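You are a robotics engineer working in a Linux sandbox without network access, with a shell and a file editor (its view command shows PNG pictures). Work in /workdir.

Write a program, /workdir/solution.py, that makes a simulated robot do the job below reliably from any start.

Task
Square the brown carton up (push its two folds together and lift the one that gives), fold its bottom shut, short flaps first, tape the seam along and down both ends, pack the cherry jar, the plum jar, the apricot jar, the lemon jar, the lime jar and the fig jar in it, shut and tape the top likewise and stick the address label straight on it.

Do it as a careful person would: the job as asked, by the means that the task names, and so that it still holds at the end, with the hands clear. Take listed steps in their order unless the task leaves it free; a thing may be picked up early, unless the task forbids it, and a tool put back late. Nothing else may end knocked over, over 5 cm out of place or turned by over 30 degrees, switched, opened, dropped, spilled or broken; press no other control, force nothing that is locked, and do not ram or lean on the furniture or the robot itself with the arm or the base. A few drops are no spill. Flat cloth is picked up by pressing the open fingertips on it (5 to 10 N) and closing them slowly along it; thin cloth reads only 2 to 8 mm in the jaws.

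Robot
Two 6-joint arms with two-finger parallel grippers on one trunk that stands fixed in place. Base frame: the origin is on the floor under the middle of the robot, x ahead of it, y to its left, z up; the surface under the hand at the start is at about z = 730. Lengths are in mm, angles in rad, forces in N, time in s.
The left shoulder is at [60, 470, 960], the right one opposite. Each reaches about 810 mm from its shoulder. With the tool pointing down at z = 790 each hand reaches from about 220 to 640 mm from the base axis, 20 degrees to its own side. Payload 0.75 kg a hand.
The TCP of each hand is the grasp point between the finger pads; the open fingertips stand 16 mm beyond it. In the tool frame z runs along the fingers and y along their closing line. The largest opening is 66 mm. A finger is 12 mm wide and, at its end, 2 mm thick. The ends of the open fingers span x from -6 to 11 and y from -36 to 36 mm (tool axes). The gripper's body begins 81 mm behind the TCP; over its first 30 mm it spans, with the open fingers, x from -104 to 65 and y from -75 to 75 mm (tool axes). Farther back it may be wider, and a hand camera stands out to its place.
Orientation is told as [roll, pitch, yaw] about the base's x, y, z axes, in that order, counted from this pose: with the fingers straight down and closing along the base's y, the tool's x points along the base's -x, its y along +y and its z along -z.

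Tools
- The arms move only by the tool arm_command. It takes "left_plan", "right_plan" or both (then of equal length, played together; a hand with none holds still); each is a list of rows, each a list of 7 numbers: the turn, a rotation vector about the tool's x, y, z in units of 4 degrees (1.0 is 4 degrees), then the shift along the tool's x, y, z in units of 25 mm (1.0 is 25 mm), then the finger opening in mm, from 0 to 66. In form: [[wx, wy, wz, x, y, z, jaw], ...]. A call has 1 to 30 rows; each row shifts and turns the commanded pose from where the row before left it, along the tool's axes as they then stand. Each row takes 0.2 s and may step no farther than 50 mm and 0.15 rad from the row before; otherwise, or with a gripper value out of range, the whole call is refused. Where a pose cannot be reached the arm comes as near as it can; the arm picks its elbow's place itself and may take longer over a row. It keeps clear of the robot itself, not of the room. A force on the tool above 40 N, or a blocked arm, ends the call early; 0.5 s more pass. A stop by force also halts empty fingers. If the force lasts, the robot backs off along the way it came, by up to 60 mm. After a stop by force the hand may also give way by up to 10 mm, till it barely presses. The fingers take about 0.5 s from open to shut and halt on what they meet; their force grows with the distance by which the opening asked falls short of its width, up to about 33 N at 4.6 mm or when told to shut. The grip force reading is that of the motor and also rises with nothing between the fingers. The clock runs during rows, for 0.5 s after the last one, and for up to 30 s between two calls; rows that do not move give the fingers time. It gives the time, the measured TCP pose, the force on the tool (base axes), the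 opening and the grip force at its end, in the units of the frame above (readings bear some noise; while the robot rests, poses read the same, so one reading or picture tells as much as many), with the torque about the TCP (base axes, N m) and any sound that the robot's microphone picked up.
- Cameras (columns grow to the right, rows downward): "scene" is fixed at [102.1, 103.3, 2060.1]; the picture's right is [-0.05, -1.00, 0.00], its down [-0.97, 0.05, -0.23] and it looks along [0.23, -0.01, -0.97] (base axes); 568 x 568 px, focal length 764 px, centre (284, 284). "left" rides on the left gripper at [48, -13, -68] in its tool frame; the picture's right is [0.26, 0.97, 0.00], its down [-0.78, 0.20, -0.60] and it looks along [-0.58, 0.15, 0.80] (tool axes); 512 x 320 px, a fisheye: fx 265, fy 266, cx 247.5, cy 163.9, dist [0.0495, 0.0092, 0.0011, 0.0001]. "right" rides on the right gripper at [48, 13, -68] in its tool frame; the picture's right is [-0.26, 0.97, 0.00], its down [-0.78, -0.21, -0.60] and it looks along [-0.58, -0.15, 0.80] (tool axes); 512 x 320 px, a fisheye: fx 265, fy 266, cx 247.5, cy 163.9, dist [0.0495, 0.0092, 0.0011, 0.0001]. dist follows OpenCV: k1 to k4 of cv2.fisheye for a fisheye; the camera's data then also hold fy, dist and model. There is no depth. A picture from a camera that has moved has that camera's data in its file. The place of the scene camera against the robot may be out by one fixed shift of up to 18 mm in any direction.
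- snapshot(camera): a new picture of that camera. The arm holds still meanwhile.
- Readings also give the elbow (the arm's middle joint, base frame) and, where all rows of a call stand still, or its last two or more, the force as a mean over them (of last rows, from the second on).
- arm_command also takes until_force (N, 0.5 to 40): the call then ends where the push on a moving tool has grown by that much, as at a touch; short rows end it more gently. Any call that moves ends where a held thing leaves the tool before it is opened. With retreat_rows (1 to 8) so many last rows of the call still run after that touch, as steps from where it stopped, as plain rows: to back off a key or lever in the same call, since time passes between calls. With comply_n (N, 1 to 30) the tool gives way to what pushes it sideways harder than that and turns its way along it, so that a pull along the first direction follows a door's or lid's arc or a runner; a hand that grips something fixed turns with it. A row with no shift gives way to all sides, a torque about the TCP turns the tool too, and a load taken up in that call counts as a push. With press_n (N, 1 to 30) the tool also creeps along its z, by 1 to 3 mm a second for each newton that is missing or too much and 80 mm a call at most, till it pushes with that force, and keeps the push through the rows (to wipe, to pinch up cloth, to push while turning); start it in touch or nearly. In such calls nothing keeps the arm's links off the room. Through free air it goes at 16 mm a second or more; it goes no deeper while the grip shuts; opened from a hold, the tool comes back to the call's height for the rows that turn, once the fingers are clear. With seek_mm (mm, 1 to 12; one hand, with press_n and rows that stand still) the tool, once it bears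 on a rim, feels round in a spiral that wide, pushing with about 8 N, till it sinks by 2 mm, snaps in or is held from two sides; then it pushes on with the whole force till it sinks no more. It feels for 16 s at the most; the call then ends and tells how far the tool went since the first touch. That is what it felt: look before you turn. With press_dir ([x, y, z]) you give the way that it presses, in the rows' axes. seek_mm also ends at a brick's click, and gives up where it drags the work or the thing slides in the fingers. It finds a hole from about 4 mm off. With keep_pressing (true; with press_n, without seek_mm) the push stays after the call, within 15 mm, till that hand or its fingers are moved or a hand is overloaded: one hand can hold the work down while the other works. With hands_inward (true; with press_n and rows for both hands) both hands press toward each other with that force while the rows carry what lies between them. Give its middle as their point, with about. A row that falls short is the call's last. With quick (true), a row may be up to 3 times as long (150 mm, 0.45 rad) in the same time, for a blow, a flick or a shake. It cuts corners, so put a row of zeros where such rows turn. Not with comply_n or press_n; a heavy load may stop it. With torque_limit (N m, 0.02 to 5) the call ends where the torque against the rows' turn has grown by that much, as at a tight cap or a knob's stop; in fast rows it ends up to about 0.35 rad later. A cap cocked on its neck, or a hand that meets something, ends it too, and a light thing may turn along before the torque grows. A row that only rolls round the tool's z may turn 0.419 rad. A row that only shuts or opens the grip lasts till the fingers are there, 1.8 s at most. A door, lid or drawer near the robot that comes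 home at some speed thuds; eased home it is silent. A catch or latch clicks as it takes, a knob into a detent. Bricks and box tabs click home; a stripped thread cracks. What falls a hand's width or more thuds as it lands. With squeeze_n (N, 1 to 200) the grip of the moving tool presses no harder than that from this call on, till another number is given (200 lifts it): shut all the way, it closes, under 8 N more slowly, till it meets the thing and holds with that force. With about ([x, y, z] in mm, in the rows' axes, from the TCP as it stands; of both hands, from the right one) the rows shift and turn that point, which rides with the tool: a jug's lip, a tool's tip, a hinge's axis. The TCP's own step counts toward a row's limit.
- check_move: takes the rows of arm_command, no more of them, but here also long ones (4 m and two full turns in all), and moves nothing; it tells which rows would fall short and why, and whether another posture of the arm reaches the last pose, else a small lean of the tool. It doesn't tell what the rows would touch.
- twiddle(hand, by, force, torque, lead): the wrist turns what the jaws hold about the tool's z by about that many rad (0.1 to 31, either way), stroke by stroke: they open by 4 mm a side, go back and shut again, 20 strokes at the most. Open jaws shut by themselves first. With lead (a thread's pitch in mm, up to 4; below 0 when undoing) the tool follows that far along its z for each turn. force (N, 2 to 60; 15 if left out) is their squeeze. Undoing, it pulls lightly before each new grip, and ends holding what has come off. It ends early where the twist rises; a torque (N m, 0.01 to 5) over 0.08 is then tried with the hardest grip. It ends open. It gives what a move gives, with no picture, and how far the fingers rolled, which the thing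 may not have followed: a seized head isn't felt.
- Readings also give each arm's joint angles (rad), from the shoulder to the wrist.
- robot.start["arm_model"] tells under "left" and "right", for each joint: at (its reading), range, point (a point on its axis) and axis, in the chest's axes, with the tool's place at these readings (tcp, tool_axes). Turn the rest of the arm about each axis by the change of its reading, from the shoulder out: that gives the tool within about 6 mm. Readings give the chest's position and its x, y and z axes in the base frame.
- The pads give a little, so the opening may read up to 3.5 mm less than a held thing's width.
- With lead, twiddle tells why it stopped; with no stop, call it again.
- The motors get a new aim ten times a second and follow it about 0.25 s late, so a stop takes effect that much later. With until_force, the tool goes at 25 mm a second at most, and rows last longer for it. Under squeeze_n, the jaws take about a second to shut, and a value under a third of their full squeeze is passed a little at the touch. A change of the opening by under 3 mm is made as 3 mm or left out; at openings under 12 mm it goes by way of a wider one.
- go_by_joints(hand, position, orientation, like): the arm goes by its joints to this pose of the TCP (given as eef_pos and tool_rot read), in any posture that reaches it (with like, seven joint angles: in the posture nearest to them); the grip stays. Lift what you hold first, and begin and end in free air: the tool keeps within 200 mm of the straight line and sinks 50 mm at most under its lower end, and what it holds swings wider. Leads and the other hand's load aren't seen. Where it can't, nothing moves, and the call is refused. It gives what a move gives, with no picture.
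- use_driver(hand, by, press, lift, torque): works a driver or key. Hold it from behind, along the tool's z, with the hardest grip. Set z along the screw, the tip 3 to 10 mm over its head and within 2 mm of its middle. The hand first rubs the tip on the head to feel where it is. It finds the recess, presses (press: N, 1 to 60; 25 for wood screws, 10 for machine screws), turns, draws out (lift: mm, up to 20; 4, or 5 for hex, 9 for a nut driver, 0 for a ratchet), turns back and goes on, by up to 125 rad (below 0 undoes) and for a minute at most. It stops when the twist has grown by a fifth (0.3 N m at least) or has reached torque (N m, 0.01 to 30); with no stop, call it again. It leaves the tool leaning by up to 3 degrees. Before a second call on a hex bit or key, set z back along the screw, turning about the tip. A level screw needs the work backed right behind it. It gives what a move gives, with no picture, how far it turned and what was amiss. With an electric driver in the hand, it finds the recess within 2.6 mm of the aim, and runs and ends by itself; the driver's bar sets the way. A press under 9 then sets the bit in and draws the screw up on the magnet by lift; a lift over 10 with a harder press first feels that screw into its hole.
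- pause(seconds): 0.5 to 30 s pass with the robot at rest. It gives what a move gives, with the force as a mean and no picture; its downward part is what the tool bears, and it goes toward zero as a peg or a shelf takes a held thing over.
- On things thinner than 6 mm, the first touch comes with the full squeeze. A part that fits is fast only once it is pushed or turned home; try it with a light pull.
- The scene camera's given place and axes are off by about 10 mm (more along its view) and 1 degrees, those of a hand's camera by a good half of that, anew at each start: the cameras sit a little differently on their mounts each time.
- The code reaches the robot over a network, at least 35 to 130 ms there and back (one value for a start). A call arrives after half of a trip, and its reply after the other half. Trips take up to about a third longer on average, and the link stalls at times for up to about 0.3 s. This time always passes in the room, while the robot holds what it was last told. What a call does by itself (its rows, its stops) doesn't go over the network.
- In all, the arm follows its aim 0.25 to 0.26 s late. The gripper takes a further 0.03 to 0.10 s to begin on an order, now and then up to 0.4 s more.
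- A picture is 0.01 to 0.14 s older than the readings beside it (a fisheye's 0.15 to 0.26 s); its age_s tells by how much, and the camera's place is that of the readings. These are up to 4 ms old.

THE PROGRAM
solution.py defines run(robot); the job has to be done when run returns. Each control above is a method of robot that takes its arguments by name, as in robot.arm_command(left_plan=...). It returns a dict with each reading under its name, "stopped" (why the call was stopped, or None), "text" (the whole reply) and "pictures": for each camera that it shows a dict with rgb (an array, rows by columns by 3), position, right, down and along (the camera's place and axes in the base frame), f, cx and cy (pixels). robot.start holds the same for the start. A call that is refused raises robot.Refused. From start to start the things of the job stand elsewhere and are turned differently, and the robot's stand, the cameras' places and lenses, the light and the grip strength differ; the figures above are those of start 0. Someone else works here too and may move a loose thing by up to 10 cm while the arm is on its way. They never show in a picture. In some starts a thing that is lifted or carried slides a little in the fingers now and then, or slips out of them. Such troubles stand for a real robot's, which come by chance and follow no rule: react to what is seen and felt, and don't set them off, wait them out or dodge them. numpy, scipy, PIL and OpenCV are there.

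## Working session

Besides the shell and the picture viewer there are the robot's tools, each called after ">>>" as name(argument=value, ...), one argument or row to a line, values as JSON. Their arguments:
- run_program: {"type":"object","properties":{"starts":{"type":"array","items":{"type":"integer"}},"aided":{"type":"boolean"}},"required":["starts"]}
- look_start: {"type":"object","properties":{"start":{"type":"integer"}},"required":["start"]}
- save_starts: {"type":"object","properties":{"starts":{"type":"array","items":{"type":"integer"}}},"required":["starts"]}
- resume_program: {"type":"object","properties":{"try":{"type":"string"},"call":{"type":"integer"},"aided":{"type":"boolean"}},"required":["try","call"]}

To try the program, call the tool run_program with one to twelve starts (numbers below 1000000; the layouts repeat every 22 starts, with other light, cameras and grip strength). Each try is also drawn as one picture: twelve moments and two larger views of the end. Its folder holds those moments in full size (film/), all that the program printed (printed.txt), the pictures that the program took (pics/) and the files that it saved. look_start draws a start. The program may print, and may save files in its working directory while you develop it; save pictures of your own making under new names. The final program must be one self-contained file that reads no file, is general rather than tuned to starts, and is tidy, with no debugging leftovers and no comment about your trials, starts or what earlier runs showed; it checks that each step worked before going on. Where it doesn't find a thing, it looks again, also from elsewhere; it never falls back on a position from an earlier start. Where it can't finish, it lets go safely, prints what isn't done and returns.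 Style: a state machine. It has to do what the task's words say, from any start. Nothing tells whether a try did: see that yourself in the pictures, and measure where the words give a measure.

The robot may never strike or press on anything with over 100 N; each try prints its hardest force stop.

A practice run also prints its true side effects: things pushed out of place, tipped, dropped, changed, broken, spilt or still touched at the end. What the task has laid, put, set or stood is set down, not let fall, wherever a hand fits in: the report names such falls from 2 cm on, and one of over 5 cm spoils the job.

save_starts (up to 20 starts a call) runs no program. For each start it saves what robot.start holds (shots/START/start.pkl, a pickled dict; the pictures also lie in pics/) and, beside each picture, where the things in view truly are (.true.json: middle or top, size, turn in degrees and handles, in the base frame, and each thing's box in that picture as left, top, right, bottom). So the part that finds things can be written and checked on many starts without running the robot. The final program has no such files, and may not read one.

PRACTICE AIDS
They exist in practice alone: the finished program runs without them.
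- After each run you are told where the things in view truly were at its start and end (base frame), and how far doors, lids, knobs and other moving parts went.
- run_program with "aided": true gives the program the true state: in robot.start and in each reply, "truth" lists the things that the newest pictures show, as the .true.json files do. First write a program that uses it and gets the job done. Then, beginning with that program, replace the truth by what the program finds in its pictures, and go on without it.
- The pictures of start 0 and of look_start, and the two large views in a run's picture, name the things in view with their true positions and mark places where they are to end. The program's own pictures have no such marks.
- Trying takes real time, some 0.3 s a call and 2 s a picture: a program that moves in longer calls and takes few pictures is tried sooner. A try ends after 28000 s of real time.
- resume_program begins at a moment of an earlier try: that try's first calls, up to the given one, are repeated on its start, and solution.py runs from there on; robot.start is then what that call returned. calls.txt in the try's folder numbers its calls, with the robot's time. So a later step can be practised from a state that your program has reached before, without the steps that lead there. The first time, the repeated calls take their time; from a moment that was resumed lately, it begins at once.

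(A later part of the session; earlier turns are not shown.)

```bash
cd /workdir; sed -n 236,512p src/f_job.py
```

```text
    def glance(self):
        self.rig.park()
        self.scene = self.rig.picture('scene')
        return self.scene

    def expect(self, carton):
        self.carton = carton
        self.rig.blocks['carton'] = carton.block()

    def lids(self):
        return {**self.jars, **{name: apply(self.carton.T, p) for name, p in self.packed.items()}}

    def jars_in_sight(self):
        return [lid + JAR_SHAPE for name, lid in self.lids().items() if name in self.jars or min(self.carton.flaps) < 0]

    def look(self, expected, *hinges):
        """Find the carton with all three cameras: as expected but for some hinges, or else anywhere, or as it was before."""
        before = self.carton or expected
        self.expect(expected)
        pictures = [*self.rig.peek(middle_of(expected)), self.glance()]
        clutter = self.jars_in_sight()
        fits = [fit_carton(pictures, expected, hinges, clutter)]
        if fits[0][1] < 0.8:
            fits += [fit_carton(pictures, spot_carton(pictures, guess), guess.hinges, clutter) for guess in (expected, before)]
        carton, agreement = max(fits, key=lambda fit: fit[1])
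        self.note(f'agreement {[round(float(fit[1]), 2) for fit in fits]}')
        if agreement < 0.62:
            raise Trouble('the carton does not look as it should')
        self.expect(carton)
        return pictures

    def overlook(self, expected):
        """The carton near where it is expected, as the scene camera shows it past the hands."""
        carton, agreement = fit_carton([self.rig.picture('scene')], expected, (), self.rig.solids() + self.jars_in_sight())
        self.note(f'refit {agreement:.2f} {np.round(carton.values[:4] - expected.values[:4], 1)}')
        if agreement < 0.62:
            raise Trouble('the carton does not look as it should')
        return carton

    def search(self, spot, thing, targets):
        """Spot a thing in the hands' pictures of one of the targets; None among them stands for the scene camera's picture."""
        for target in targets:
            for picture in [self.glance()] if target is None else self.rig.peek(target):
                found = spot(picture)
                if found is not None:
                    self.rig.park()
                    return found
        raise Trouble(f'the {thing} is not to be seen')

    def find_label(self):
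        self.label = self.search(spot_label, 'label', [None, *([] if self.label is None else [self.label[:3, 3]]), *SWEEP[::-1]])
        self.rig.blocks['feeder'] = feeder_blocks(self.label)[0]

    # ------------------------------------------------------------ handling jars

    def spot_jar(self, picture, name):
        """Where a picture shows a jar: at its old place or, if it has been moved, where no other one is known to be."""
        old, others = self.jars.get(name), [p for other, p in self.lids().items() if other != name]
        lid = old is not None and trace_lid(picture, old)
        if lid and lid_misfit(lid[1], name) < 1.5:
            return lid[0]
        strays = [(lid_misfit(colour, name), 0 if old is None else np.linalg.norm(p - old), p) for p, colour in find_lids(picture)
                  if all(np.linalg.norm(p - known) > 25 for known in others)
                  and all(part.distance(p) > 10 for part in self.carton.parts[:1])]
        strays = [(misfit + distance / 300, p) for misfit, distance, p in strays if misfit < 1 and distance < 160]
        return min(strays, key=lambda stray: stray[0], default=(0, None))[1]

    def find_jar(self, name):
        self.missing = name
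        lid = self.search(lambda picture: self.spot_jar(picture, name), f'{name} jar', [self.jars.get(name, SWEEP[2]), *SWEEP, None])
        self.missing = None
        return lid

    def obstacles(self, name, carton=None):
        """What a hand must keep off when it takes the named jar. Clutter in the jar's own place can only be a shadow."""
        jars = [jar_block(lid) for other, lid in self.jars.items() if other != name]
        clutter = [self.clutter] if self.clutter.distance(self.jars[name]) > 12 else []
        return [*(carton or self.carton).parts, *feeder_blocks(self.label), *jars, *clutter]

    def holds(self, lid, blocks):
        """The hands and leans with which a jar can be taken from a place."""
        ways = [(lean, jar_paths(lid, lean, blocks)) for lean in (12, -14, 28, -28, 42, -42)]
        for least in (0.2, 0.07):
            holds = [(side, lean) for lean, paths in ways for side in ('right', 'left') if self.rig.can(side, paths, least)]
            if holds:
                return holds
        return []

    def stays_in_reach(self, lid):
        """Whether a jar can still be taken from a place when the carton stands open."""
        return bool(self.holds(lid, [*OPEN_CARTON.parts, *feeder_blocks(self.label)]))

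    def follow_jars(self):
        """Take a closer look at each jar that the scene camera no longer sees in its old place."""
        for name, old in self.jars.items():
            place = self.spot_jar(self.scene, name)
            if place is not None and np.linalg.norm(place - old) > 8:
                self.jars[name] = self.find_jar(name)

    def go_over_jar(self, name, side, lean):
        """Bring a hand over a jar and make sure that it is still there. Gives the hand's way down, or None."""
        rig, old = self.rig, self.jars[name]
        rig.park(other(side))
        path, = rig.begin(66, **{side: jar_paths(old, lean, self.obstacles(name))})
        rig.move(**{side: path[1]}, mm=20)
        seen = self.spot_jar(rig.picture(side), name)
        self.jars[name] = self.find_jar(name) if seen is None else seen
        shift = self.jars[name] - old
        if np.linalg.norm(shift) > 12:
            return None
        if seen is None:
            rig.begin(66, **{side: [path]})
            rig.move(**{side: path[1]}, mm=20)
        return [shifted(T, shift) for T in path]

    def take_jar(self, name, side, lean):
        """Lift a jar; False if it turns out to stand elsewhere."""
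        path = self.go_over_jar(name, side, lean)
        if path:
            self.lift_jar(name, side, path)
        return bool(path)

    def lift_jar(self, name, side, path):
        rig = self.rig
        rig.move(**{side: path[2:]}, mm=16, hold=1)
        self.note('at jar')
        rig.grip(side, 0, hold=2)
        rig.loads[side], self.carried, self.missing = [[0, 0, 17, 30]], (side, path), name
        rig.move(**{side: path[-2::-1]}, mm=20)
        self.note('lifted')
        if rig[side].gap < 38:
            raise Trouble(f'the {name} jar is not in the hand')

    def set_jar(self, side, path, jaw):
        rig = self.rig
        rig.move(**{side: path[1:-1]}, mm=20)
        rig.settle(side, within=2.5)
        rig.move(**{side: path[-1]}, mm=12, hold=1)
        self.note('jar down')
        held = rig[side].gap > 38
        if held and (rig[side].at - path[-1])[2, 3] > 22:
            raise Trouble('something is in the way of the jar')
        rig.grip(side, jaw, hold=1)
        rig.loads[side], self.carried = (), None
        rig.move(**{side: path[-2::-1]}, mm=22)
        if not held:
            raise Trouble('the jar has slipped out of the hand')
        self.missing = None

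    def return_jar(self):
        side, path = self.carried
        self.rig.park(other(side))
        self.set_jar(side, *self.rig.begin(**{side: [path]}), jaw=62)
        self.look(self.carton)
        return self.next_state()

    def spots_for(self, name):
        """The free spots on the table, from those near a jar on."""
        spots = [spot for spot in bare_spots(self.scene) if LEAFLET.distance(spot) > 30
                 and all(np.linalg.norm(spot - p) > (25 if other == name else 70) for other, p in self.jars.items())]
        return sorted(spots, key=lambda spot: np.linalg.norm(spot - self.jars[name]))

    def move_jar(self, name, *wishes):
        """Stand a jar on the nearest free spot that meets the first wish that can be met; False if there is none."""
        rig, blocks = self.rig, self.obstacles(name)
        holds = self.holds(self.jars[name], blocks)
        spots = self.spots_for(name)
        for spot in (spot for wish in wishes for spot in spots if holds and wish(spot)):
            for side, lean in holds:
                paths = jar_paths(spot, lean, blocks)
                if rig.can(side, paths, 0.2):
                    if self.take_jar(name, side, lean):
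                        self.set_jar(side, *rig.begin(**{side: paths}), jaw=62)
                        self.jars[name] = spot
                    return True
        return False

    def find_loose(self, name):
        """Find a jar by its colour round its last known place, and look at it from close above."""
        def places(centre, reach):
            grid = np.array([(centre[0] + x, centre[1] + y, TABLE + JAR_RADIUS) for x, y in product(range(-reach, reach + 1, 5), repeat=2)])
            return grid[(self.clutter.distance(grid) > 5) & (grid[:, 0] < 695)]

        rig, near = self.rig, self.jars[name]
        pictures = [*rig.peek(near, (360, 270, 430)[self.tries % 3]), self.glance()]
        hiding = [*self.carton.plates(Z), *[lid + JAR_SHAPE for other, lid in self.jars.items() if other != name]]
        jar = spot_loose(pictures, name, places(near, 180), hiding)
        if jar is None:
            return standing_pose(*self.find_jar(name)[:2], 0)
        middle = apply(jar, -JAR_HEIGHT / 2 * Z)
        closer = spot_loose(pictures + rig.peek(jar[:3, 3], 190, (-5, 8, 20, 32)), name, places(middle, 20), hiding)
        return jar if closer is None else closer

    def ways_to_pick_up(self, jar, holds, blocks):
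        """The hands and holds with which a lying jar can be taken, each with its way down."""
        ways = ((side, hold, path) for hold in holds for path in ways_down([jar @ hold], blocks) for side in ('right', 'left'))
        return (way for way in ways if self.rig.best(way[0], way[2]) > 0.07)

    def set_right(self, name, jar, upright):
        """Stand a lying jar on a free spot, or lay it there such that it can be stood up; False if no hand can."""
        rig, blocks = self.rig, self.obstacles(name)
        ways = self.ways_to_pick_up(jar, RIGHTING if upright else MOVING, blocks)
        for (side, hold, path), spot in product(ways, self.spots_for(name)[:120:3]):
            places = [(standing_pose if upright else fallen_pose)(*spot[:2], yaw) for yaw in range(0, 360, 20)]
            places = [place for place in places if upright or any(self.ways_to_pick_up(place, RIGHTING[:1], blocks))]
            onward = ways_down([place @ hold for place in places], blocks)
            if rig.can(side, onward, 0.12):
                rig.park(other(side))
                rig.begin(66, **{side: [path]})
                rig.move(**{side: path[1:3]}, mm=20)
                rig.settle(side, within=2.5)
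                self.lift_jar(name, side, path)
                self.set_jar(side, *rig.begin(**{side: onward}), jaw=66)
                self.jars[name], self.missing = spot, None if upright else name
                return True
        return False

    def pick_up(self):
        """Find a jar that has slipped or is not where it was, and stand it up if it lies on its side."""
        name = self.missing
        jar = self.find_loose(name)
        self.note(f'loose {np.round(apply(jar, -23 * Z))} {jar[2, 2]:.0f} {heading(jar[:3, 2]):.0f} {getattr(self.rig, "recent", {}).get(name + " jar")}')
        self.jars[name] = vec(*jar[:2, 3], LID_LEVEL)
        if jar[2, 2] > 0.5:
            self.missing = None
        elif not self.set_right(name, jar, upright=True) and not self.set_right(name, jar, upright=False):
            return self.drag_away(name, lambda blocks: any(self.ways_to_pick_up(jar, RIGHTING + MOVING, blocks))) or 'recover'
        self.look(self.carton)
        return self.next_state()

    def clear_away(self, hinders):
        """Move one jar that hinders, or that would be out of reach for packing; False if none can or need be moved."""
        self.follow_jars()
        for name, p in sorted(self.jars.items(), key=lambda jar: jar[1][1]):
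            if hinders(p) or not self.stays_in_reach(p):
                wishes = [lambda spot: not hinders(spot) and self.way_to_pack(name, spot, OPEN_CARTON, SLOTS[2:]),
                          lambda spot: not hinders(spot) and self.stays_in_reach(spot),
                          lambda spot: hinders(p) and not hinders(spot)]
                if self.move_jar(name, *wishes):
                    self.glance()
                    return True
        return False

    def make_room(self):
        flat = self.carton.middle
        if self.clear_away(lambda p: in_the_way(p, flat)):
            return 'make_room'
        distance, angle = apart(flat, FLAT_PLACE)
        return 'square' if distance < 22 and angle < 7 else 'slide'

    # ------------------------------------------------------------ setting the carton up

    def slide_paths(self, side, spot, goal):
        """A hand's ways as it presses on the flat carton, so far left of its middle, and takes it to the goal."""
        s, paths = SIDE[side], []
        for swing, lean in product((0, -30, 30), (5, 18, 30)):
            press = tip([0, spot, 8 - s], turn(Z, swing) @ aim(leaning(-s * Y, lean), -X))
            path = [blend(self.carton.middle, goal, t) @ press for t in (0, 0.5, 1)]
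            paths.append([shifted(path[0], 60 * Z), *path, shifted(path[-1], 50 * Z)])
        return self.rig.prefer(side, paths)

    def slide(self):
        """Bring the flat carton to where it is squared. Where not both hands reach, the left one first drags it by its leading side."""
        rig, flat, goal = self.rig, self.carton.middle, FLAT_PLACE
        choices = {side: self.slide_paths(side, 135 * s, goal) for side, s in SIDE.items()}
        if not all(rig.can(side, paths, 0.15) for side, paths in choices.items()):
            goal = blend(flat, FLAT_PLACE, 0.65)
            choices = {'left': self.slide_paths('left', math.copysign(60, (inv(flat) @ goal)[1, 3]), goal)}
        paths = dict(zip(choices, rig.begin(50, **choices)))
        rig.move(**{side: shifted(path[1], 6 * Z) for side, path in paths.items()}, mm=18)
        rig.move(**{side: [path[1]] * 2 for side, path in paths.items()}, push=-7 * Z)
        self.note('pressed')
        rig.move(**{side: path[2:4] for side, path in paths.items()}, mm=12, deg=3, hold=1)
        self.note('slid')
        rig.move(**{side: path[4] for side, path in paths.items()}, mm=20, push=NO_PUSH)
        self.look(Lying(*apply(goal, 75 * Y)[:2], heading(goal[:3, 0]), 2))
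```

```bash
cd /workdir; cat > /tmp/mos.py <<'EOF'
import sys, cv2, numpy as np
d, out, cols, scale = sys.argv[1], sys.argv[2], int(sys.argv[3]), float(sys.argv[4])
ims=[]
for n in sys.argv[5:]:
    im=cv2.imread(f'{d}/pics/{n}.png')
    if 'scene' in n: im=im[180:500,130:568]; im=cv2.copyMakeBorder(im,0,0,37,37,cv2.BORDER_CONSTANT)
    im=cv2.resize(im,None,fx=scale,fy=scale,interpolation=cv2.INTER_AREA); cv2.putText(im,n,(4,14),0,0.5,(0,255,255),1); ims.append(im)
while len(ims)%cols: ims.append(ims[0]*0)
cv2.imwrite(out,np.vstack([np.hstack(ims[i:i+cols]) for i in range(0,len(ims),cols)]))
EOF
python3 /tmp/mos.py runs/107_start168 /tmp/m.png 4 0.75 040_scene 048_right 073_right 102_right 154_right 568_right 594_right 603_right 620_right 629_right 633_right 638_right 663_right 669_right 674_right 694_right 700_right 705_right 725_right 733_right
```

```text
(no output)
```

View /tmp/m.png

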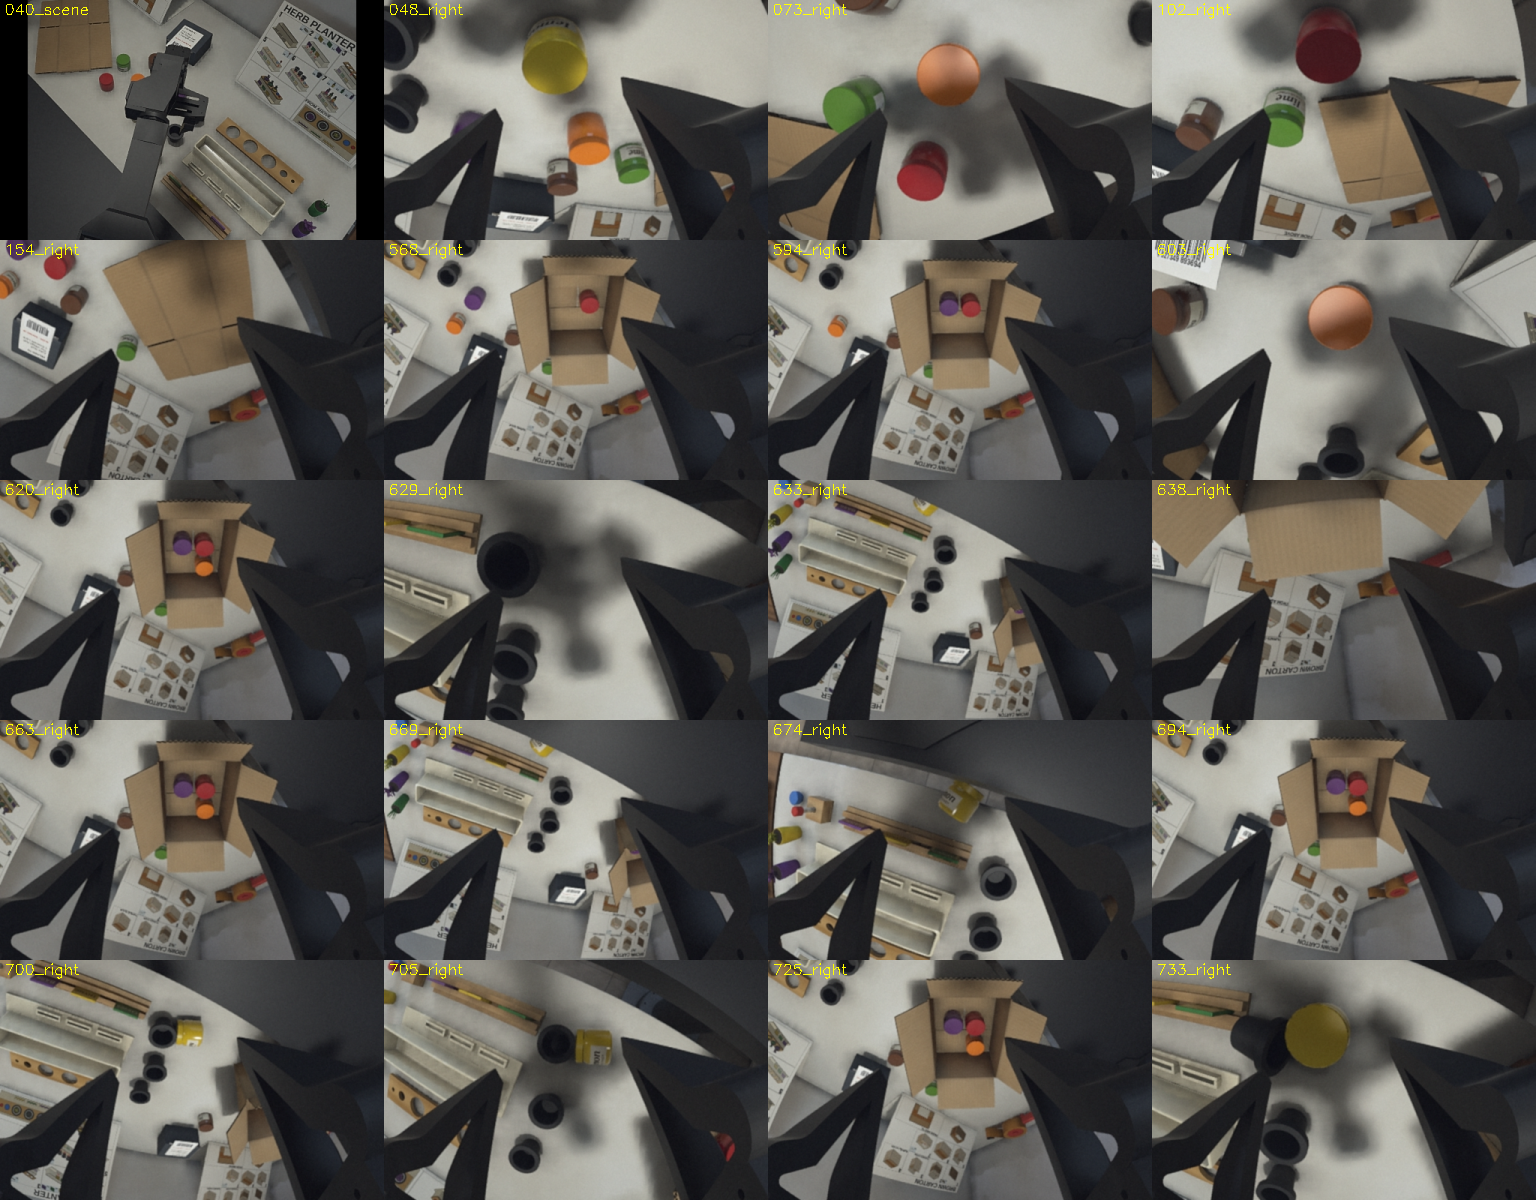

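```bash
cd /workdir; cat src/b_jars.py | sed -n 95,189p; sed -n 1,62p src/f_job.py; cat src/d_fallen.py | sed -n 1,30p
```

```text
        lid = trace_lid(picture, guess)
        if lid and lid_misfit(lid[1], lid_name(lid[1])) < 1 and all(np.linalg.norm(lid[0] - other) > 20 for other, _ in found):
            found.append(lid)
    return found


def table_view(picture, low, high):
    """The picture as it lies on the table: its colours, where they are as pale as the table, and the points."""
    colours, shown, points = plan_view(picture, low, high, TABLE, 5.0)
    return colours, shown & (colours.min(2) > 0.5) & (np.ptp(colours, axis=2) < 0.14), points


def bare_spots(picture):
    """Places on the table, at the level of a lid, where the picture shows room for a jar."""
    colours, pale, points = table_view(picture, (190, -350), (700, 430))
    even = cv2.morphologyEx(np.log(colours.mean(2) + 0.1), cv2.MORPH_GRADIENT, np.ones((2, 2))) < 0.12
    room = [5 * cv2.distanceTransform(np.pad(mask, 1).astype(np.uint8), cv2.DIST_L2, 5)[1:-1:3, 1:-1:3] for mask in (pale, even)]
    return points[::3, ::3][(room[0] > 44) & (room[1] > 30)] + JAR_HEIGHT * Z


# ---------------------------------------------------------------- calibration

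JOINT_DOUBT = np.radians([1.5, 0.5, 0.7, 4.0, 0.7, 5.0])
MOUNT_DOUBT = vec(5, 5, 12, 0.008, 0.008, 0.008)
SCENE_DOUBT = vec(14, 14, 24, 0.016, 0.016, 0.016)
FINGER_CORNERS = {'left': np.array([[8, -35, 16], [8, 32.5, 16]]), 'right': np.array([[8, -32.5, 16], [8, 35, 16]])}


def finger_corners(pictures):
    """The pixels of the open fingers' far corners. The fingers are what stays dark in all of a hand's pictures."""
    light = np.max([balanced(picture).max(2) for picture in pictures], axis=0)
    light = cv2.resize(cv2.GaussianBlur(light, (0, 0), 0.7), None, fx=4, fy=4, interpolation=cv2.INTER_LINEAR)
    dark = cv2.morphologyEx((light < 0.6 * np.median(light[:600, 700:1300])).astype(np.uint8), cv2.MORPH_OPEN, np.ones((3, 3)))
    _, parts = cv2.connectedComponents(dark)
    corners = []
    for root, outward in ((parts[720:, 40:360], vec(0.6, -0.8)), (parts[720:, 1680:2000], vec(-0.6, -0.8))):
        if not root.any():
            raise Trouble('the fingers do not show in the hand camera')
        pixels = (np.argwhere(parts == np.bincount(root[root > 0]).argmax())[:, ::-1] + 0.5) / 4 - 0.5
        reach = pixels @ outward
        corners.append(pixels[reach > reach.max() - 1.5].mean(0))
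    return np.array(corners)


def adjust(rig, sightings, corners, jars, noise):
    """Fit the joints' offsets, the cameras' mounts and the jars' places to (picture, jar, pixel) sightings."""
    names = list(jars)
    pictures = list(dict.fromkeys(picture for picture, _, _ in sightings))
    doubt = np.concatenate([JOINT_DOUBT, MOUNT_DOUBT] * 2 + [SCENE_DOUBT, np.full(2 * len(names), 60.0)])

    def misses(x):
        v = x * doubt
        for arm, part in zip(rig.arms.values(), v[:24].reshape(2, 12)):
            arm.offset, arm.mount = part[:6], pose(part[6:9], spin(part[9:]))
        rig.scene_shift = pose(v[24:27], spin(v[27:30]))
        for picture in pictures:
            rig.place(picture)
        places = {name: jars[name] + (*shift, 0) for name, shift in zip(names, v[30:].reshape(-1, 2))}
        miss = [picture.project(places[name]) - pixel for picture, name, pixel in sightings]
        for picture, pixels in corners:
            side = picture.camera
            miss += list((picture.project(FINGER_CORNERS[side], MOUNT[side] @ rig[side].mount) - pixels) / 5)
        return np.array(miss), places

    def residuals(x, scale):
        miss = misses(x)[0] / scale
        size = np.linalg.norm(miss, axis=1, keepdims=True) + 1e-9
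        return np.concatenate([(miss * np.sqrt(4 * np.log1p(size ** 2 / 4)) / size).ravel(), x])

    x = np.zeros(len(doubt))
    for scale in (8 * noise, 3 * noise, noise):
        x = least_squares(residuals, x, args=(scale,), max_nfev=15, ftol=1e-4).x
    miss, places = misses(x)
    return places, np.linalg.norm(miss, axis=1)


def calibrate(rig, pictures):
    """Learn the errors of both arms and of all cameras from the lids in many pictures. Gives the jars' places."""
    seen = [(picture, lid_name(colour), middle) for picture in pictures for middle, colour in find_lids(picture)]
    jars = {name: np.median([middle for _, other, middle in seen if other == name], axis=0)
            for name in JARS if sum(other == name for _, other, _ in seen) >= 2}
    if len(jars) < 4:
        raise Trouble('too few jars in view to calibrate the arms')
    by_hand = [[picture for picture in pictures if picture.camera == side] for side in SIDE]
    corners = [(views[0], finger_corners(views)) for views in by_hand]
    jars, _ = adjust(rig, [(p, name, p.project(middle)) for p, name, middle in seen if name in jars], corners, jars, 1.0)
    for picture in pictures:
        rig.place(picture)
    lids = [(picture, name, trace_lid(picture, jars[name])) for picture in pictures for name in jars]
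    sightings = [(picture, name, picture.project(lid[0])) for picture, name, lid in lids if lid]
    jars, miss = adjust(rig, sightings, corners, jars, 0.6)
    for side in SIDE:
        if sum(m < 1.5 and picture.camera == side for m, (picture, _, _) in zip(miss, sightings)) < 10:
            raise Trouble(f'too few sightings to calibrate the {side} arm')
    return jars


# ---------------------------------------------------------------- the job

SURVEY = {'left': [(0.3, 0.7, 0.8, 0.1, 1.8, -1.3), (0.6, 0.9, 0.6, 1.0, 1.6, 0.7), (0.8, 0.1, 2.1, 1.5, 0.5, 0.0),
                   (1.1, 0.3, 1.7, -0.2, 0.6, -0.9), (1.4, 0.8, 0.8, -0.6, 1.6, 0.2)],
          'right': [(1.5, 0.8, 0.9, -1.1, 1.7, -1.4), (1.3, 0.5, 1.4, -0.6, 1.8, 0.1), (1.0, -0.1, 2.3, -1.0, 0.5, -0.7),
                    (0.6, 0.0, 2.0, 1.1, 0.5, 0.0), (0.4, 0.5, 1.2, 0.2, 1.6, -1.2)]}
FLAT_PLACE = pose([392, 135, TABLE + 2.6], turn(Z, -12))  # the middle of the flat carton where both arms can square it
OPENED_PLACE = pose([384, 156, TABLE], turn(Z, -12))
FOLD_PLACE = (350, 115, 48)  # x, y and yaw at which both arms can fold the flaps of the standing carton
TAPE_PLACE, DRAG = (337, 45, 37), (7, 6, 3)  # dragged by a flap, the carton stays that much behind the hand
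FLIP_PLACE = (385, 90, 12)
PACK_PLACE = (344, 2, 44)
SHUT_PLACE = (365, 42, 38)
OPEN_CARTON = Standing(*PACK_PLACE, 0, -44, -44, -44, -44, rim=UPRIGHT, slack=8)
SWEEP = [vec(x, y, LID_LEVEL) for x, y in ((460, 590), (520, 300), (520, 0), (500, -250), (300, -200), (300, 300))]
TRIES = {'make_room': 16, 'slide': 8, 'square': 8, 'crease': 5, 'draw_near': 8, 'spread': 6, 'pack': 24, 'recover': 12,
         'return_jar': 6, 'pick_up': 8, 'fetch_gun': 6, 'return_gun': 6}


def near_place(p, *places, room=52):
    """Whether a jar at p stands too near to the standing carton at one of the places."""
    offsets = [np.abs((p - (x, y, 0)) @ turn(Z, yaw))[:2] for x, y, yaw in places]
    return any(np.linalg.norm(np.maximum(offset - (LONG / 2, SHORT / 2), 0)) < room for offset in offsets)


def in_the_way(p, flat):
    """Whether a jar at p stands where the carton or the hands will have to be, with the flat carton's middle at flat."""
    for t in (0, 0.3, 0.6, 1):
        a, b, _ = apply(inv(blend(flat, FLAT_PLACE, t)), p)
        if abs(a) < 160 and abs(b) < 209 or t == 1 and abs(a) < 50 and abs(b) < 285:
            return True
    return near_place(p, FOLD_PLACE, TAPE_PLACE, FLIP_PLACE, PACK_PLACE)


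JAR_IN_HAND = vec(2, 0, 4)
# Places in the carton: along, across and the floor's height; then the hand's heading and lean that keep it off the walls.
SLOTS = [(0, 29, 3, 232, -6), (0, -29, 3, 52, -6),
         (64, 33, 7, 224, -14), (64, -33, 7, 136, -14), (-64, 33, 7, -44, -14), (-64, -33, 7, 44, -14)]


def jar_block(lid):
    return Block(pose(lid - 40 * Z), [0, 0, 20], JAR_RADIUS + 2)


def jar_hold(lid, yaw, lean):
    """The pose in which a hand holds a jar by its top, leaning toward the heading yaw."""
    R = aim(leaning(level(yaw), lean), level(yaw + 90))
    return pose(lid - 9 * Z - R @ JAR_IN_HAND, R)


def ways_down(holds, blocks):
    """The clear ways down to these poses of the hand."""
    paths = [[shifted(backed(T, 40), 55 * Z), shifted(backed(T, 40), 25 * Z), backed(T, 30), T] for T in holds]
    return [path for path in paths if is_clear(path + [shifted(path[0], height * Z) for height in (-15, 15, 30, 45, 60)], blocks)]


def jar_paths(lid, lean, blocks):
    """The clear ways down to a jar's place with the hand leaning so."""
    return ways_down([jar_hold(lid, yaw, lean) for yaw in range(0, 360, 15)], blocks)



# ---------------------------------------------------------------- a jar that has slipped, and may lie on its side

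JAR_ENDS = [(JAR_RADIUS - 1) * CIRCLE - depth * Z for depth in (0, JAR_HEIGHT)]


class Clutter:
    """The low things on the table that are no part of the job, as one obstacle: what all the pictures show beside the known blocks."""

    def __init__(self, pictures, known):
        _, pale, (points, *_) = zip(*[table_view(picture, (120, -520), (860, 560)) for picture in pictures])
        strange = ~np.any(pale, axis=0) & np.all([block.distance(points + 8 * Z) > 30 for block in known], axis=0)
        self.tree = KDTree(points[cv2.morphologyEx(strange.astype(np.uint8), cv2.MORPH_OPEN, np.ones((3, 3))) > 0][:, :2])

    def distance(self, points):
        return np.hypot(self.tree.query(points[..., :2])[0], np.maximum(points[..., 2] - TABLE - 48, 0)) - 4


def standing_pose(x, y, yaw):
    return pose(vec(x, y, LID_LEVEL), turn(Z, yaw))


def fallen_pose(x, y, yaw):
    """The pose of a jar that lies there with its lid toward a heading: in the middle of the lid, x down and z out of it."""
    return pose(vec(x, y, TABLE + JAR_RADIUS) + JAR_HEIGHT / 2 * level(yaw), turn(Z, yaw) @ turn(Y, 90))


def is_tinted(colours, name):
    """From 0 to 1, how surely each pixel has a jar's colour."""
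```

```bash
cd /workdir; python3 /tmp/mos.py runs/107_start168 /tmp/m.png 4 0.75 003_scene 009_scene 014_scene 019_scene 025_scene 031_scene 066_scene 094_scene 118_scene 169_right 204_right 221_right 253_right 296_right 324_right 426_right 463_right 509_right 522_scene 554_scene
```

```text
(no output)
```

View /tmp/m.png

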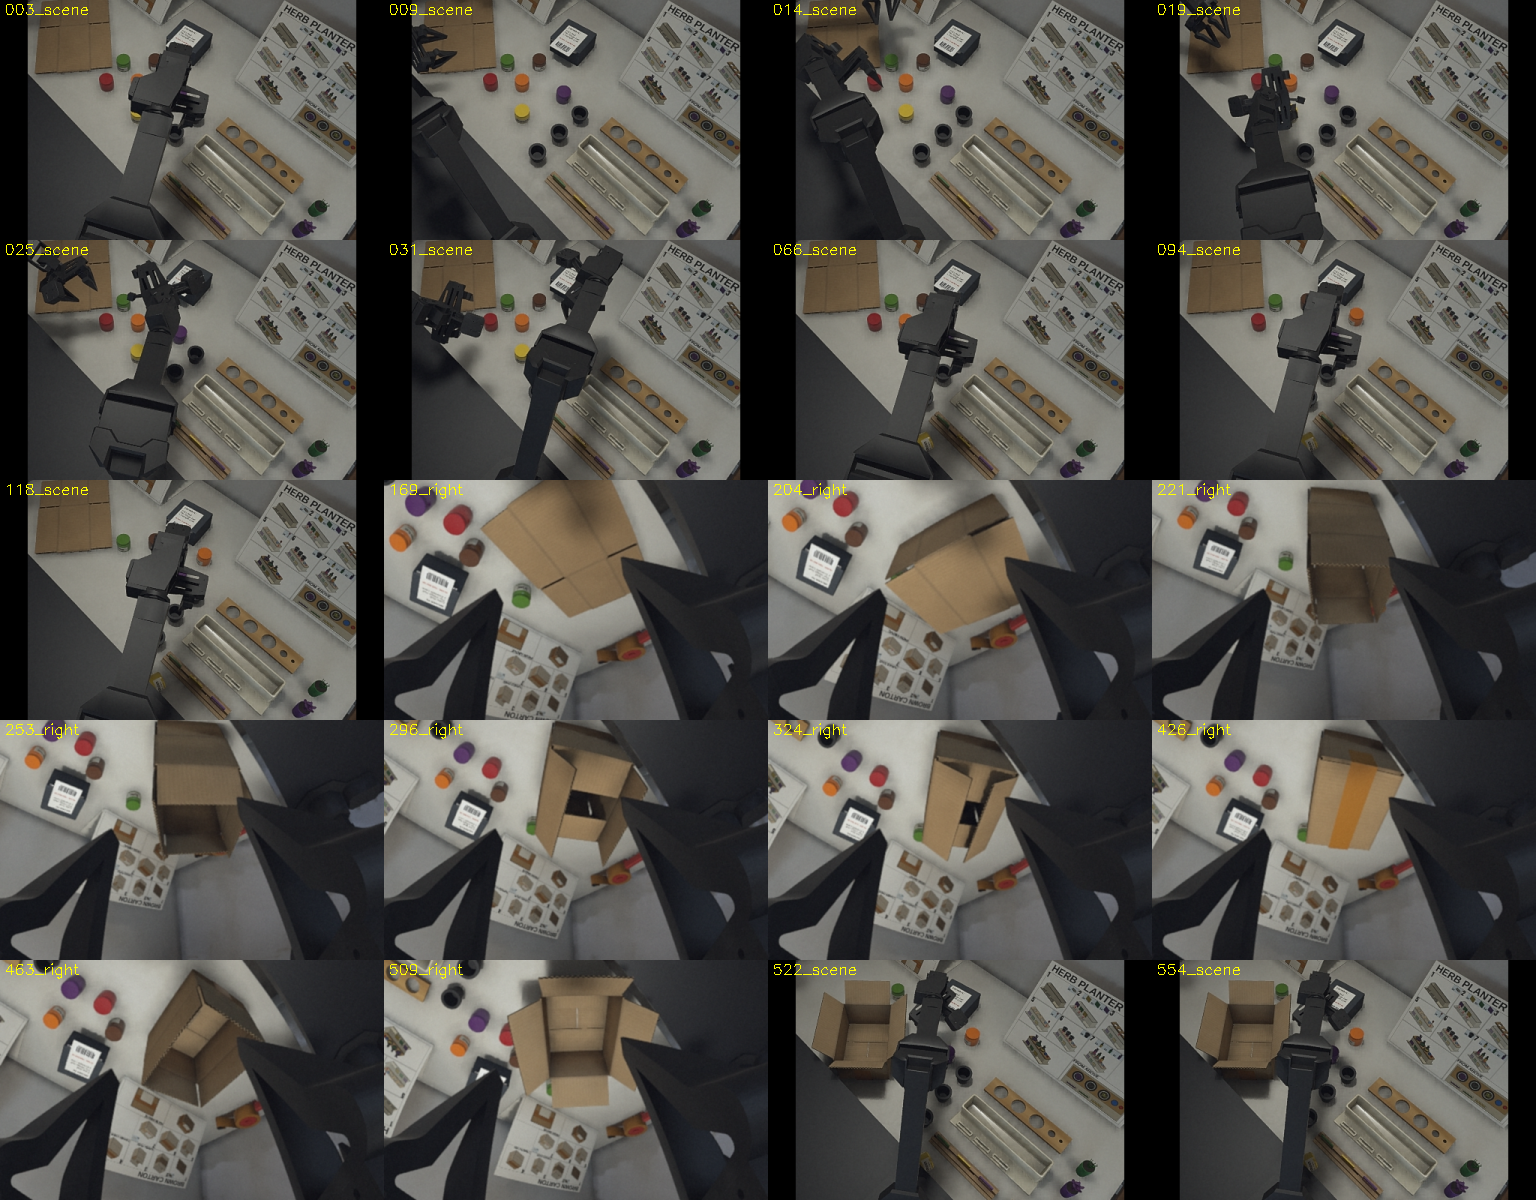

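```bash
cd /workdir; cat dev/env.py; grep -n "def solids" -B2 -A14 src/*.py; grep -n "def balanced" -A14 src/*.py;  grep -n "def plan_view" -A12 src/*.py; grep -n "def picture" -A22 src/a_core.py; sed -n 1,110p src/c_travel.py
```

```text
import sys, glob, pickle
exec(''.join(open(f).read() for f in sorted(glob.glob('/workdir/src/[a-y]_*.py'))))
np.set_printoptions(precision=2, suppress=True, linewidth=170)
class _R: start = pickle.load(open('/workdir/shots/0/start.pkl', 'rb'))
job = Job(_R); rig = job.rig
def best(side, paths):
    return max([rig.ease(side, q, p) for p in paths for q in postures(side, p[0])] + [-1])
def limits(side, path):
    q = postures(side, path[0]); 
    if not q: return 'far'
    q = q[0]; out = [q]
    for T in path[1:]:
        q = nearest_posture(side, T, q)
        if q is None: return 'far'
        out.append(q)
    return np.min(out, 0), np.max(out, 0)
import types
M = types.ModuleType('sol'); sys.modules['sol'] = M; M.__dict__.update(globals())
def ck(run, state, k=0):
    global job, rig
    job, _ = pickle.load(open(sorted(glob.glob(f'/workdir/runs/{run}*/ck_*_{state}.pkl'))[k], 'rb')); rig = job.rig
    for a in rig.arms.values(): a.__dict__.setdefault('bearing', np.zeros(3))
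def pic(f):
    d = pickle.load(open(f, 'rb')); p = Picture.__new__(Picture); p.__dict__.update(d['pic']); return p, d

def _ints(v): return np.round(v).astype(int).tolist()
src/c_travel.py-50-        self.blocks, self.loads = {}, {side: () for side in SIDE}
src/c_travel.py-51-
src/c_travel.py:52:    def solids(self):
src/c_travel.py-53-        """Convex solids that cover the forearms, the hands and what they carry."""
src/c_travel.py-54-        return [point + (radius + 6) * BALL for side, arm in self.arms.items()
src/c_travel.py-55-                for point, radius in zip(*arm_balls(side, arm.q, self.loads[side])) if radius > 25 or len(self.loads[side])]
src/c_travel.py-56-
src/c_travel.py-57-    def clearance(self, side, q, beside=None):
src/c_travel.py-58-        points, radii = arm_balls(side, q, self.loads[side])
src/c_travel.py-59-        room = min(np.min(block.distance(points) - radii) for block in [TABLE_TOP, STAND, LEAFLET, WALL, *self.blocks.values()])
src/c_travel.py-60-        theirs, sizes = arm_balls(other(side), self[other(side)].goal if beside is None else beside, self.loads[other(side)])
src/c_travel.py-61-        return min(room, np.min(np.linalg.norm(points[:, None] - theirs, axis=-1) - radii[:, None] - sizes))
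src/c_travel.py-62-
src/c_travel.py-63-    def ease(self, side, q, path):
src/c_travel.py-64-        """The least margin from the joints' ends, a straight wrist and the furniture on the way from posture q through the poses.
src/c_travel.py-65-
src/c_travel.py-66-        The leaflet's place is known only roughly, but it is sure to stand behind whatever is to be handled.
src/b_jars.py:12:def balanced(picture):
src/b_jars.py-13-    """The picture with the table's colour made 1, 1, 1."""
src/b_jars.py-14-    if not hasattr(picture, 'white'):
src/b_jars.py-15-        rgb = picture.rgb[::4, ::4].reshape(-1, 3).astype(float) + 1
src/b_jars.py-16-        pale = rgb[rgb.min(1) > 0.72 * rgb.max(1)]
src/b_jars.py-17-        pale = pale if len(pale) > 100 else rgb
src/b_jars.py-18-        picture.white = np.median(pale[pale.sum(1) >= np.percentile(pale.sum(1), 70)], axis=0)
src/b_jars.py-19-    return (picture.rgb / picture.white).astype(np.float32)
src/b_jars.py-20-
src/b_jars.py-21-
src/b_jars.py-22-def plan_view(picture, low, high, z, step):
src/b_jars.py-23-    """The picture as it lies on a level: its colours, where it shows anything, and the points."""
src/b_jars.py-24-    xs, ys = np.meshgrid(np.arange(low[0], high[0], step), np.arange(low[1], high[1], step), indexing='ij')
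src/b_jars.py-25-    points = np.stack([xs, ys, np.full(xs.shape, z)], -1)
src/b_jars.py-26-    pixels = picture.project(points)
src/b_jars.py:22:def plan_view(picture, low, high, z, step):
src/b_jars.py-23-    """The picture as it lies on a level: its colours, where it shows anything, and the points."""
src/b_jars.py-24-    xs, ys = np.meshgrid(np.arange(low[0], high[0], step), np.arange(low[1], high[1], step), indexing='ij')
src/b_jars.py-25-    points = np.stack([xs, ys, np.full(xs.shape, z)], -1)
src/b_jars.py-26-    pixels = picture.project(points)
src/b_jars.py-27-    sight = points - picture.T[:3, 3]
src/b_jars.py-28-    steep = -sight[..., 2] > 0.42 * np.linalg.norm(sight, axis=-1)
src/b_jars.py-29-    return sample(balanced(picture), pixels), picture.shows(pixels) & steep, points
src/b_jars.py-30-
src/b_jars.py-31-
src/b_jars.py-32-def lid_candidates(picture, low, high, z):
src/b_jars.py-33-    """Places where an even, coloured disc of a lid's size stands out from all that is round it."""
src/b_jars.py-34-    step = 2.0
352:    def picture(self, camera):
353-        if not self.still and camera != 'scene':
354-            self.call('pause', seconds=0.5)
355-        picture = Picture(camera, self.call('snapshot', camera=camera)['pictures'][camera])
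356-        picture.angles = None if camera == 'scene' else self[camera].angles
357-        self.place(picture)
358-        return picture
359-
360-    def place(self, picture):
361-        if picture.camera == 'scene':
362-            picture.T = picture.told @ self.scene_shift
363-        else:
364-            arm = self[picture.camera]
365-            picture.T = forward(arm.side, picture.angles + arm.offset) @ MOUNT[arm.side] @ arm.mount
366-
367-    def move(self, mm=40.0, deg=7.0, jaw=None, push=None, hold=0, **paths):
368-        """Take one hand or both in straight lines through poses, at mm and deg a row at the most."""
369-        paths = {side: [path] if isinstance(path, np.ndarray) else list(path) for side, path in paths.items()}
370-        legs = max(map(len, paths.values()))
371-        poses = {side: [self[side].aimed] for side in paths}
372-        for leg in range(legs):
373-            ends = {side: path[min(leg, len(path) - 1)] for side, path in paths.items()}
374-            n = max(steps(poses[side][-1], ends[side], mm, deg) for side in paths)


# ---------------------------------------------------------------- travel through free air

PARK = vec(0.55, -0.35, 1.93, 0, 1.56, 0)
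# Balls that cover a hand: x, y, z in tool axes, and the radius.
HAND_BALLS = np.array([[2, -34, 8, 9], [2, 34, 8, 9], [-6, -42, -35, 20], [-6, 42, -35, 20], [-8, -58, -92, 22], [-8, 58, -92, 22],
                       [-8, 0, -105, 36], [47, 0, -84, 22], [-80, 0, -100, 30], [0, 0, -155, 45], [0, 0, -205, 45]], float)


class Block:
    """A box-shaped obstacle: its pose and its half sizes, and a radius by which it is larger all round."""

    def __init__(self, T, half, radius=0.0):
        self.into, self.half, self.radius = inv(T), np.asarray(half, float), radius

    def distance(self, points):
        out = np.abs(apply(self.into, points)) - self.half
        return np.linalg.norm(np.maximum(out, 0), axis=-1) + np.minimum(out.max(-1), 0) - self.radius


def is_clear(path, blocks, balls=HAND_BALLS):
    """Whether the hand keeps off the blocks in all of these poses."""
    points = np.array([apply(T, balls[:, :3]) for T in path])
    return all(np.min(block.distance(points) - balls[:, 3]) > 4 for block in blocks)


TABLE_TOP = Block(pose([500, 0, 640]), [900, 900, 140])  # with the low things on it
STAND = Block(pose([0, 0, 740]), [182, 900, 98])
LEAFLET = Block(pose([790, 350, 800], turn(Y, 35)), [70, 330, 250])
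WALL = Block(pose([500, 705, 1000]), [900, 100, 900])


def arm_balls(side, q, load=()):
    T, joints, _ = chain(side, q)
    balls = np.vstack([HAND_BALLS, *load])
    forearm = np.linspace(joints[2], joints[3], 4, endpoint=False)
    return np.vstack([apply(T, balls[:, :3]), forearm]), np.append(balls[:, 3], [42] * 4)


def other(side):
    return 'right' if side == 'left' else 'left'


class Traveller(Rig):
    """A rig that finds its own way between the places where it works."""

    def __init__(self, robot):
        super().__init__(robot)
        self.blocks, self.loads = {}, {side: () for side in SIDE}

    def solids(self):
        """Convex solids that cover the forearms, the hands and what they carry."""
        return [point + (radius + 6) * BALL for side, arm in self.arms.items()
                for point, radius in zip(*arm_balls(side, arm.q, self.loads[side])) if radius > 25 or len(self.loads[side])]

    def clearance(self, side, q, beside=None):
        points, radii = arm_balls(side, q, self.loads[side])
        room = min(np.min(block.distance(points) - radii) for block in [TABLE_TOP, STAND, LEAFLET, WALL, *self.blocks.values()])
        theirs, sizes = arm_balls(other(side), self[other(side)].goal if beside is None else beside, self.loads[other(side)])
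        return min(room, np.min(np.linalg.norm(points[:, None] - theirs, axis=-1) - radii[:, None] - sizes))

    def ease(self, side, q, path):
        """The least margin from the joints' ends, a straight wrist and the furniture on the way from posture q through the poses.

        The leaflet's place is known only roughly, but it is sure to stand behind whatever is to be handled.
        """
        worst, leeway = 0.35, max(30 - LEAFLET.distance(path[-1][:3, 3]), 0)
        for A, B in zip(path[:1] + path, path):
            for T in between(A, B, steps(A, B, 40, 8)):
                last, q = q, nearest_posture(side, T, q)
                if q is None:
                    return -1.0
                points, radii = arm_balls(side, q - self[side].offset)
                room = min(np.min(STAND.distance(points) - radii), np.min(LEAFLET.distance(points) - radii) + leeway)
                worst = min(worst, margin(side, q - self[side].offset), 2 * wrist_bend(last, q)[0] - 0.1, 0.1 + room / 100)
        return worst

    def best(self, side, path):
        return max((self.ease(side, q, path) for q in postures(side, path[0])), default=-1)

    def can(self, side, paths, least=0.25):
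        return any(self.ease(side, q, path) > least for path in paths for q in postures(side, path[0])[:1])

    def prefer(self, side, paths, least=0.16):
        """The first of the paths that the arm follows with ease; all of them if there is no such one."""
        return next(([path] for path in paths if self.can(side, [path], least)), paths)

    def entry(self, side, paths):
        """Of equally good paths, the one that the arm follows best, and the posture in which to begin it."""
        options = []
        for path in paths:
            for q in postures(side, path[0]):
                room = self.ease(side, q, path)
                if room > 0.04:
                    flipped = q[4] < 0.15
                    options.append((room * 8 - np.abs(q - PARK)[3:].sum() / 3 - 2 * flipped, q, path))
        if not options:
            raise OutOfReach(f'the {side} hand has no way to work at {np.round(paths[0][0][:3, 3])}')
        return max(options, key=lambda option: option[0])[1:]

    def vias(self, side, q):
        """Postures by which to leave posture q or to come to it: with the tool higher up, the shoulder lifted or the waist turned in."""
        T, vias = forward(side, q), [q - (0, 0.15, 0, 0, 0, 0), q - (0, 0.35, 0, 0, 0, 0), q - (min(q[0] - 0.7, 0), 0.35, 0, 0, 0, 0)]
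        for height in (940, 1020, 1120):
            options = [nearest_posture(side, shifted(T, max(height - T[2, 3], 30) * Z + toward), q)
                       for toward in (0 * Z, 70 * unit((shoulder(side) - T[:3, 3]) * (1, 1, 0)))]
            vias += [option for option in options if margin(side, option) > 0.08 and option[4] * q[4] > 0][:1]
        return vias
```

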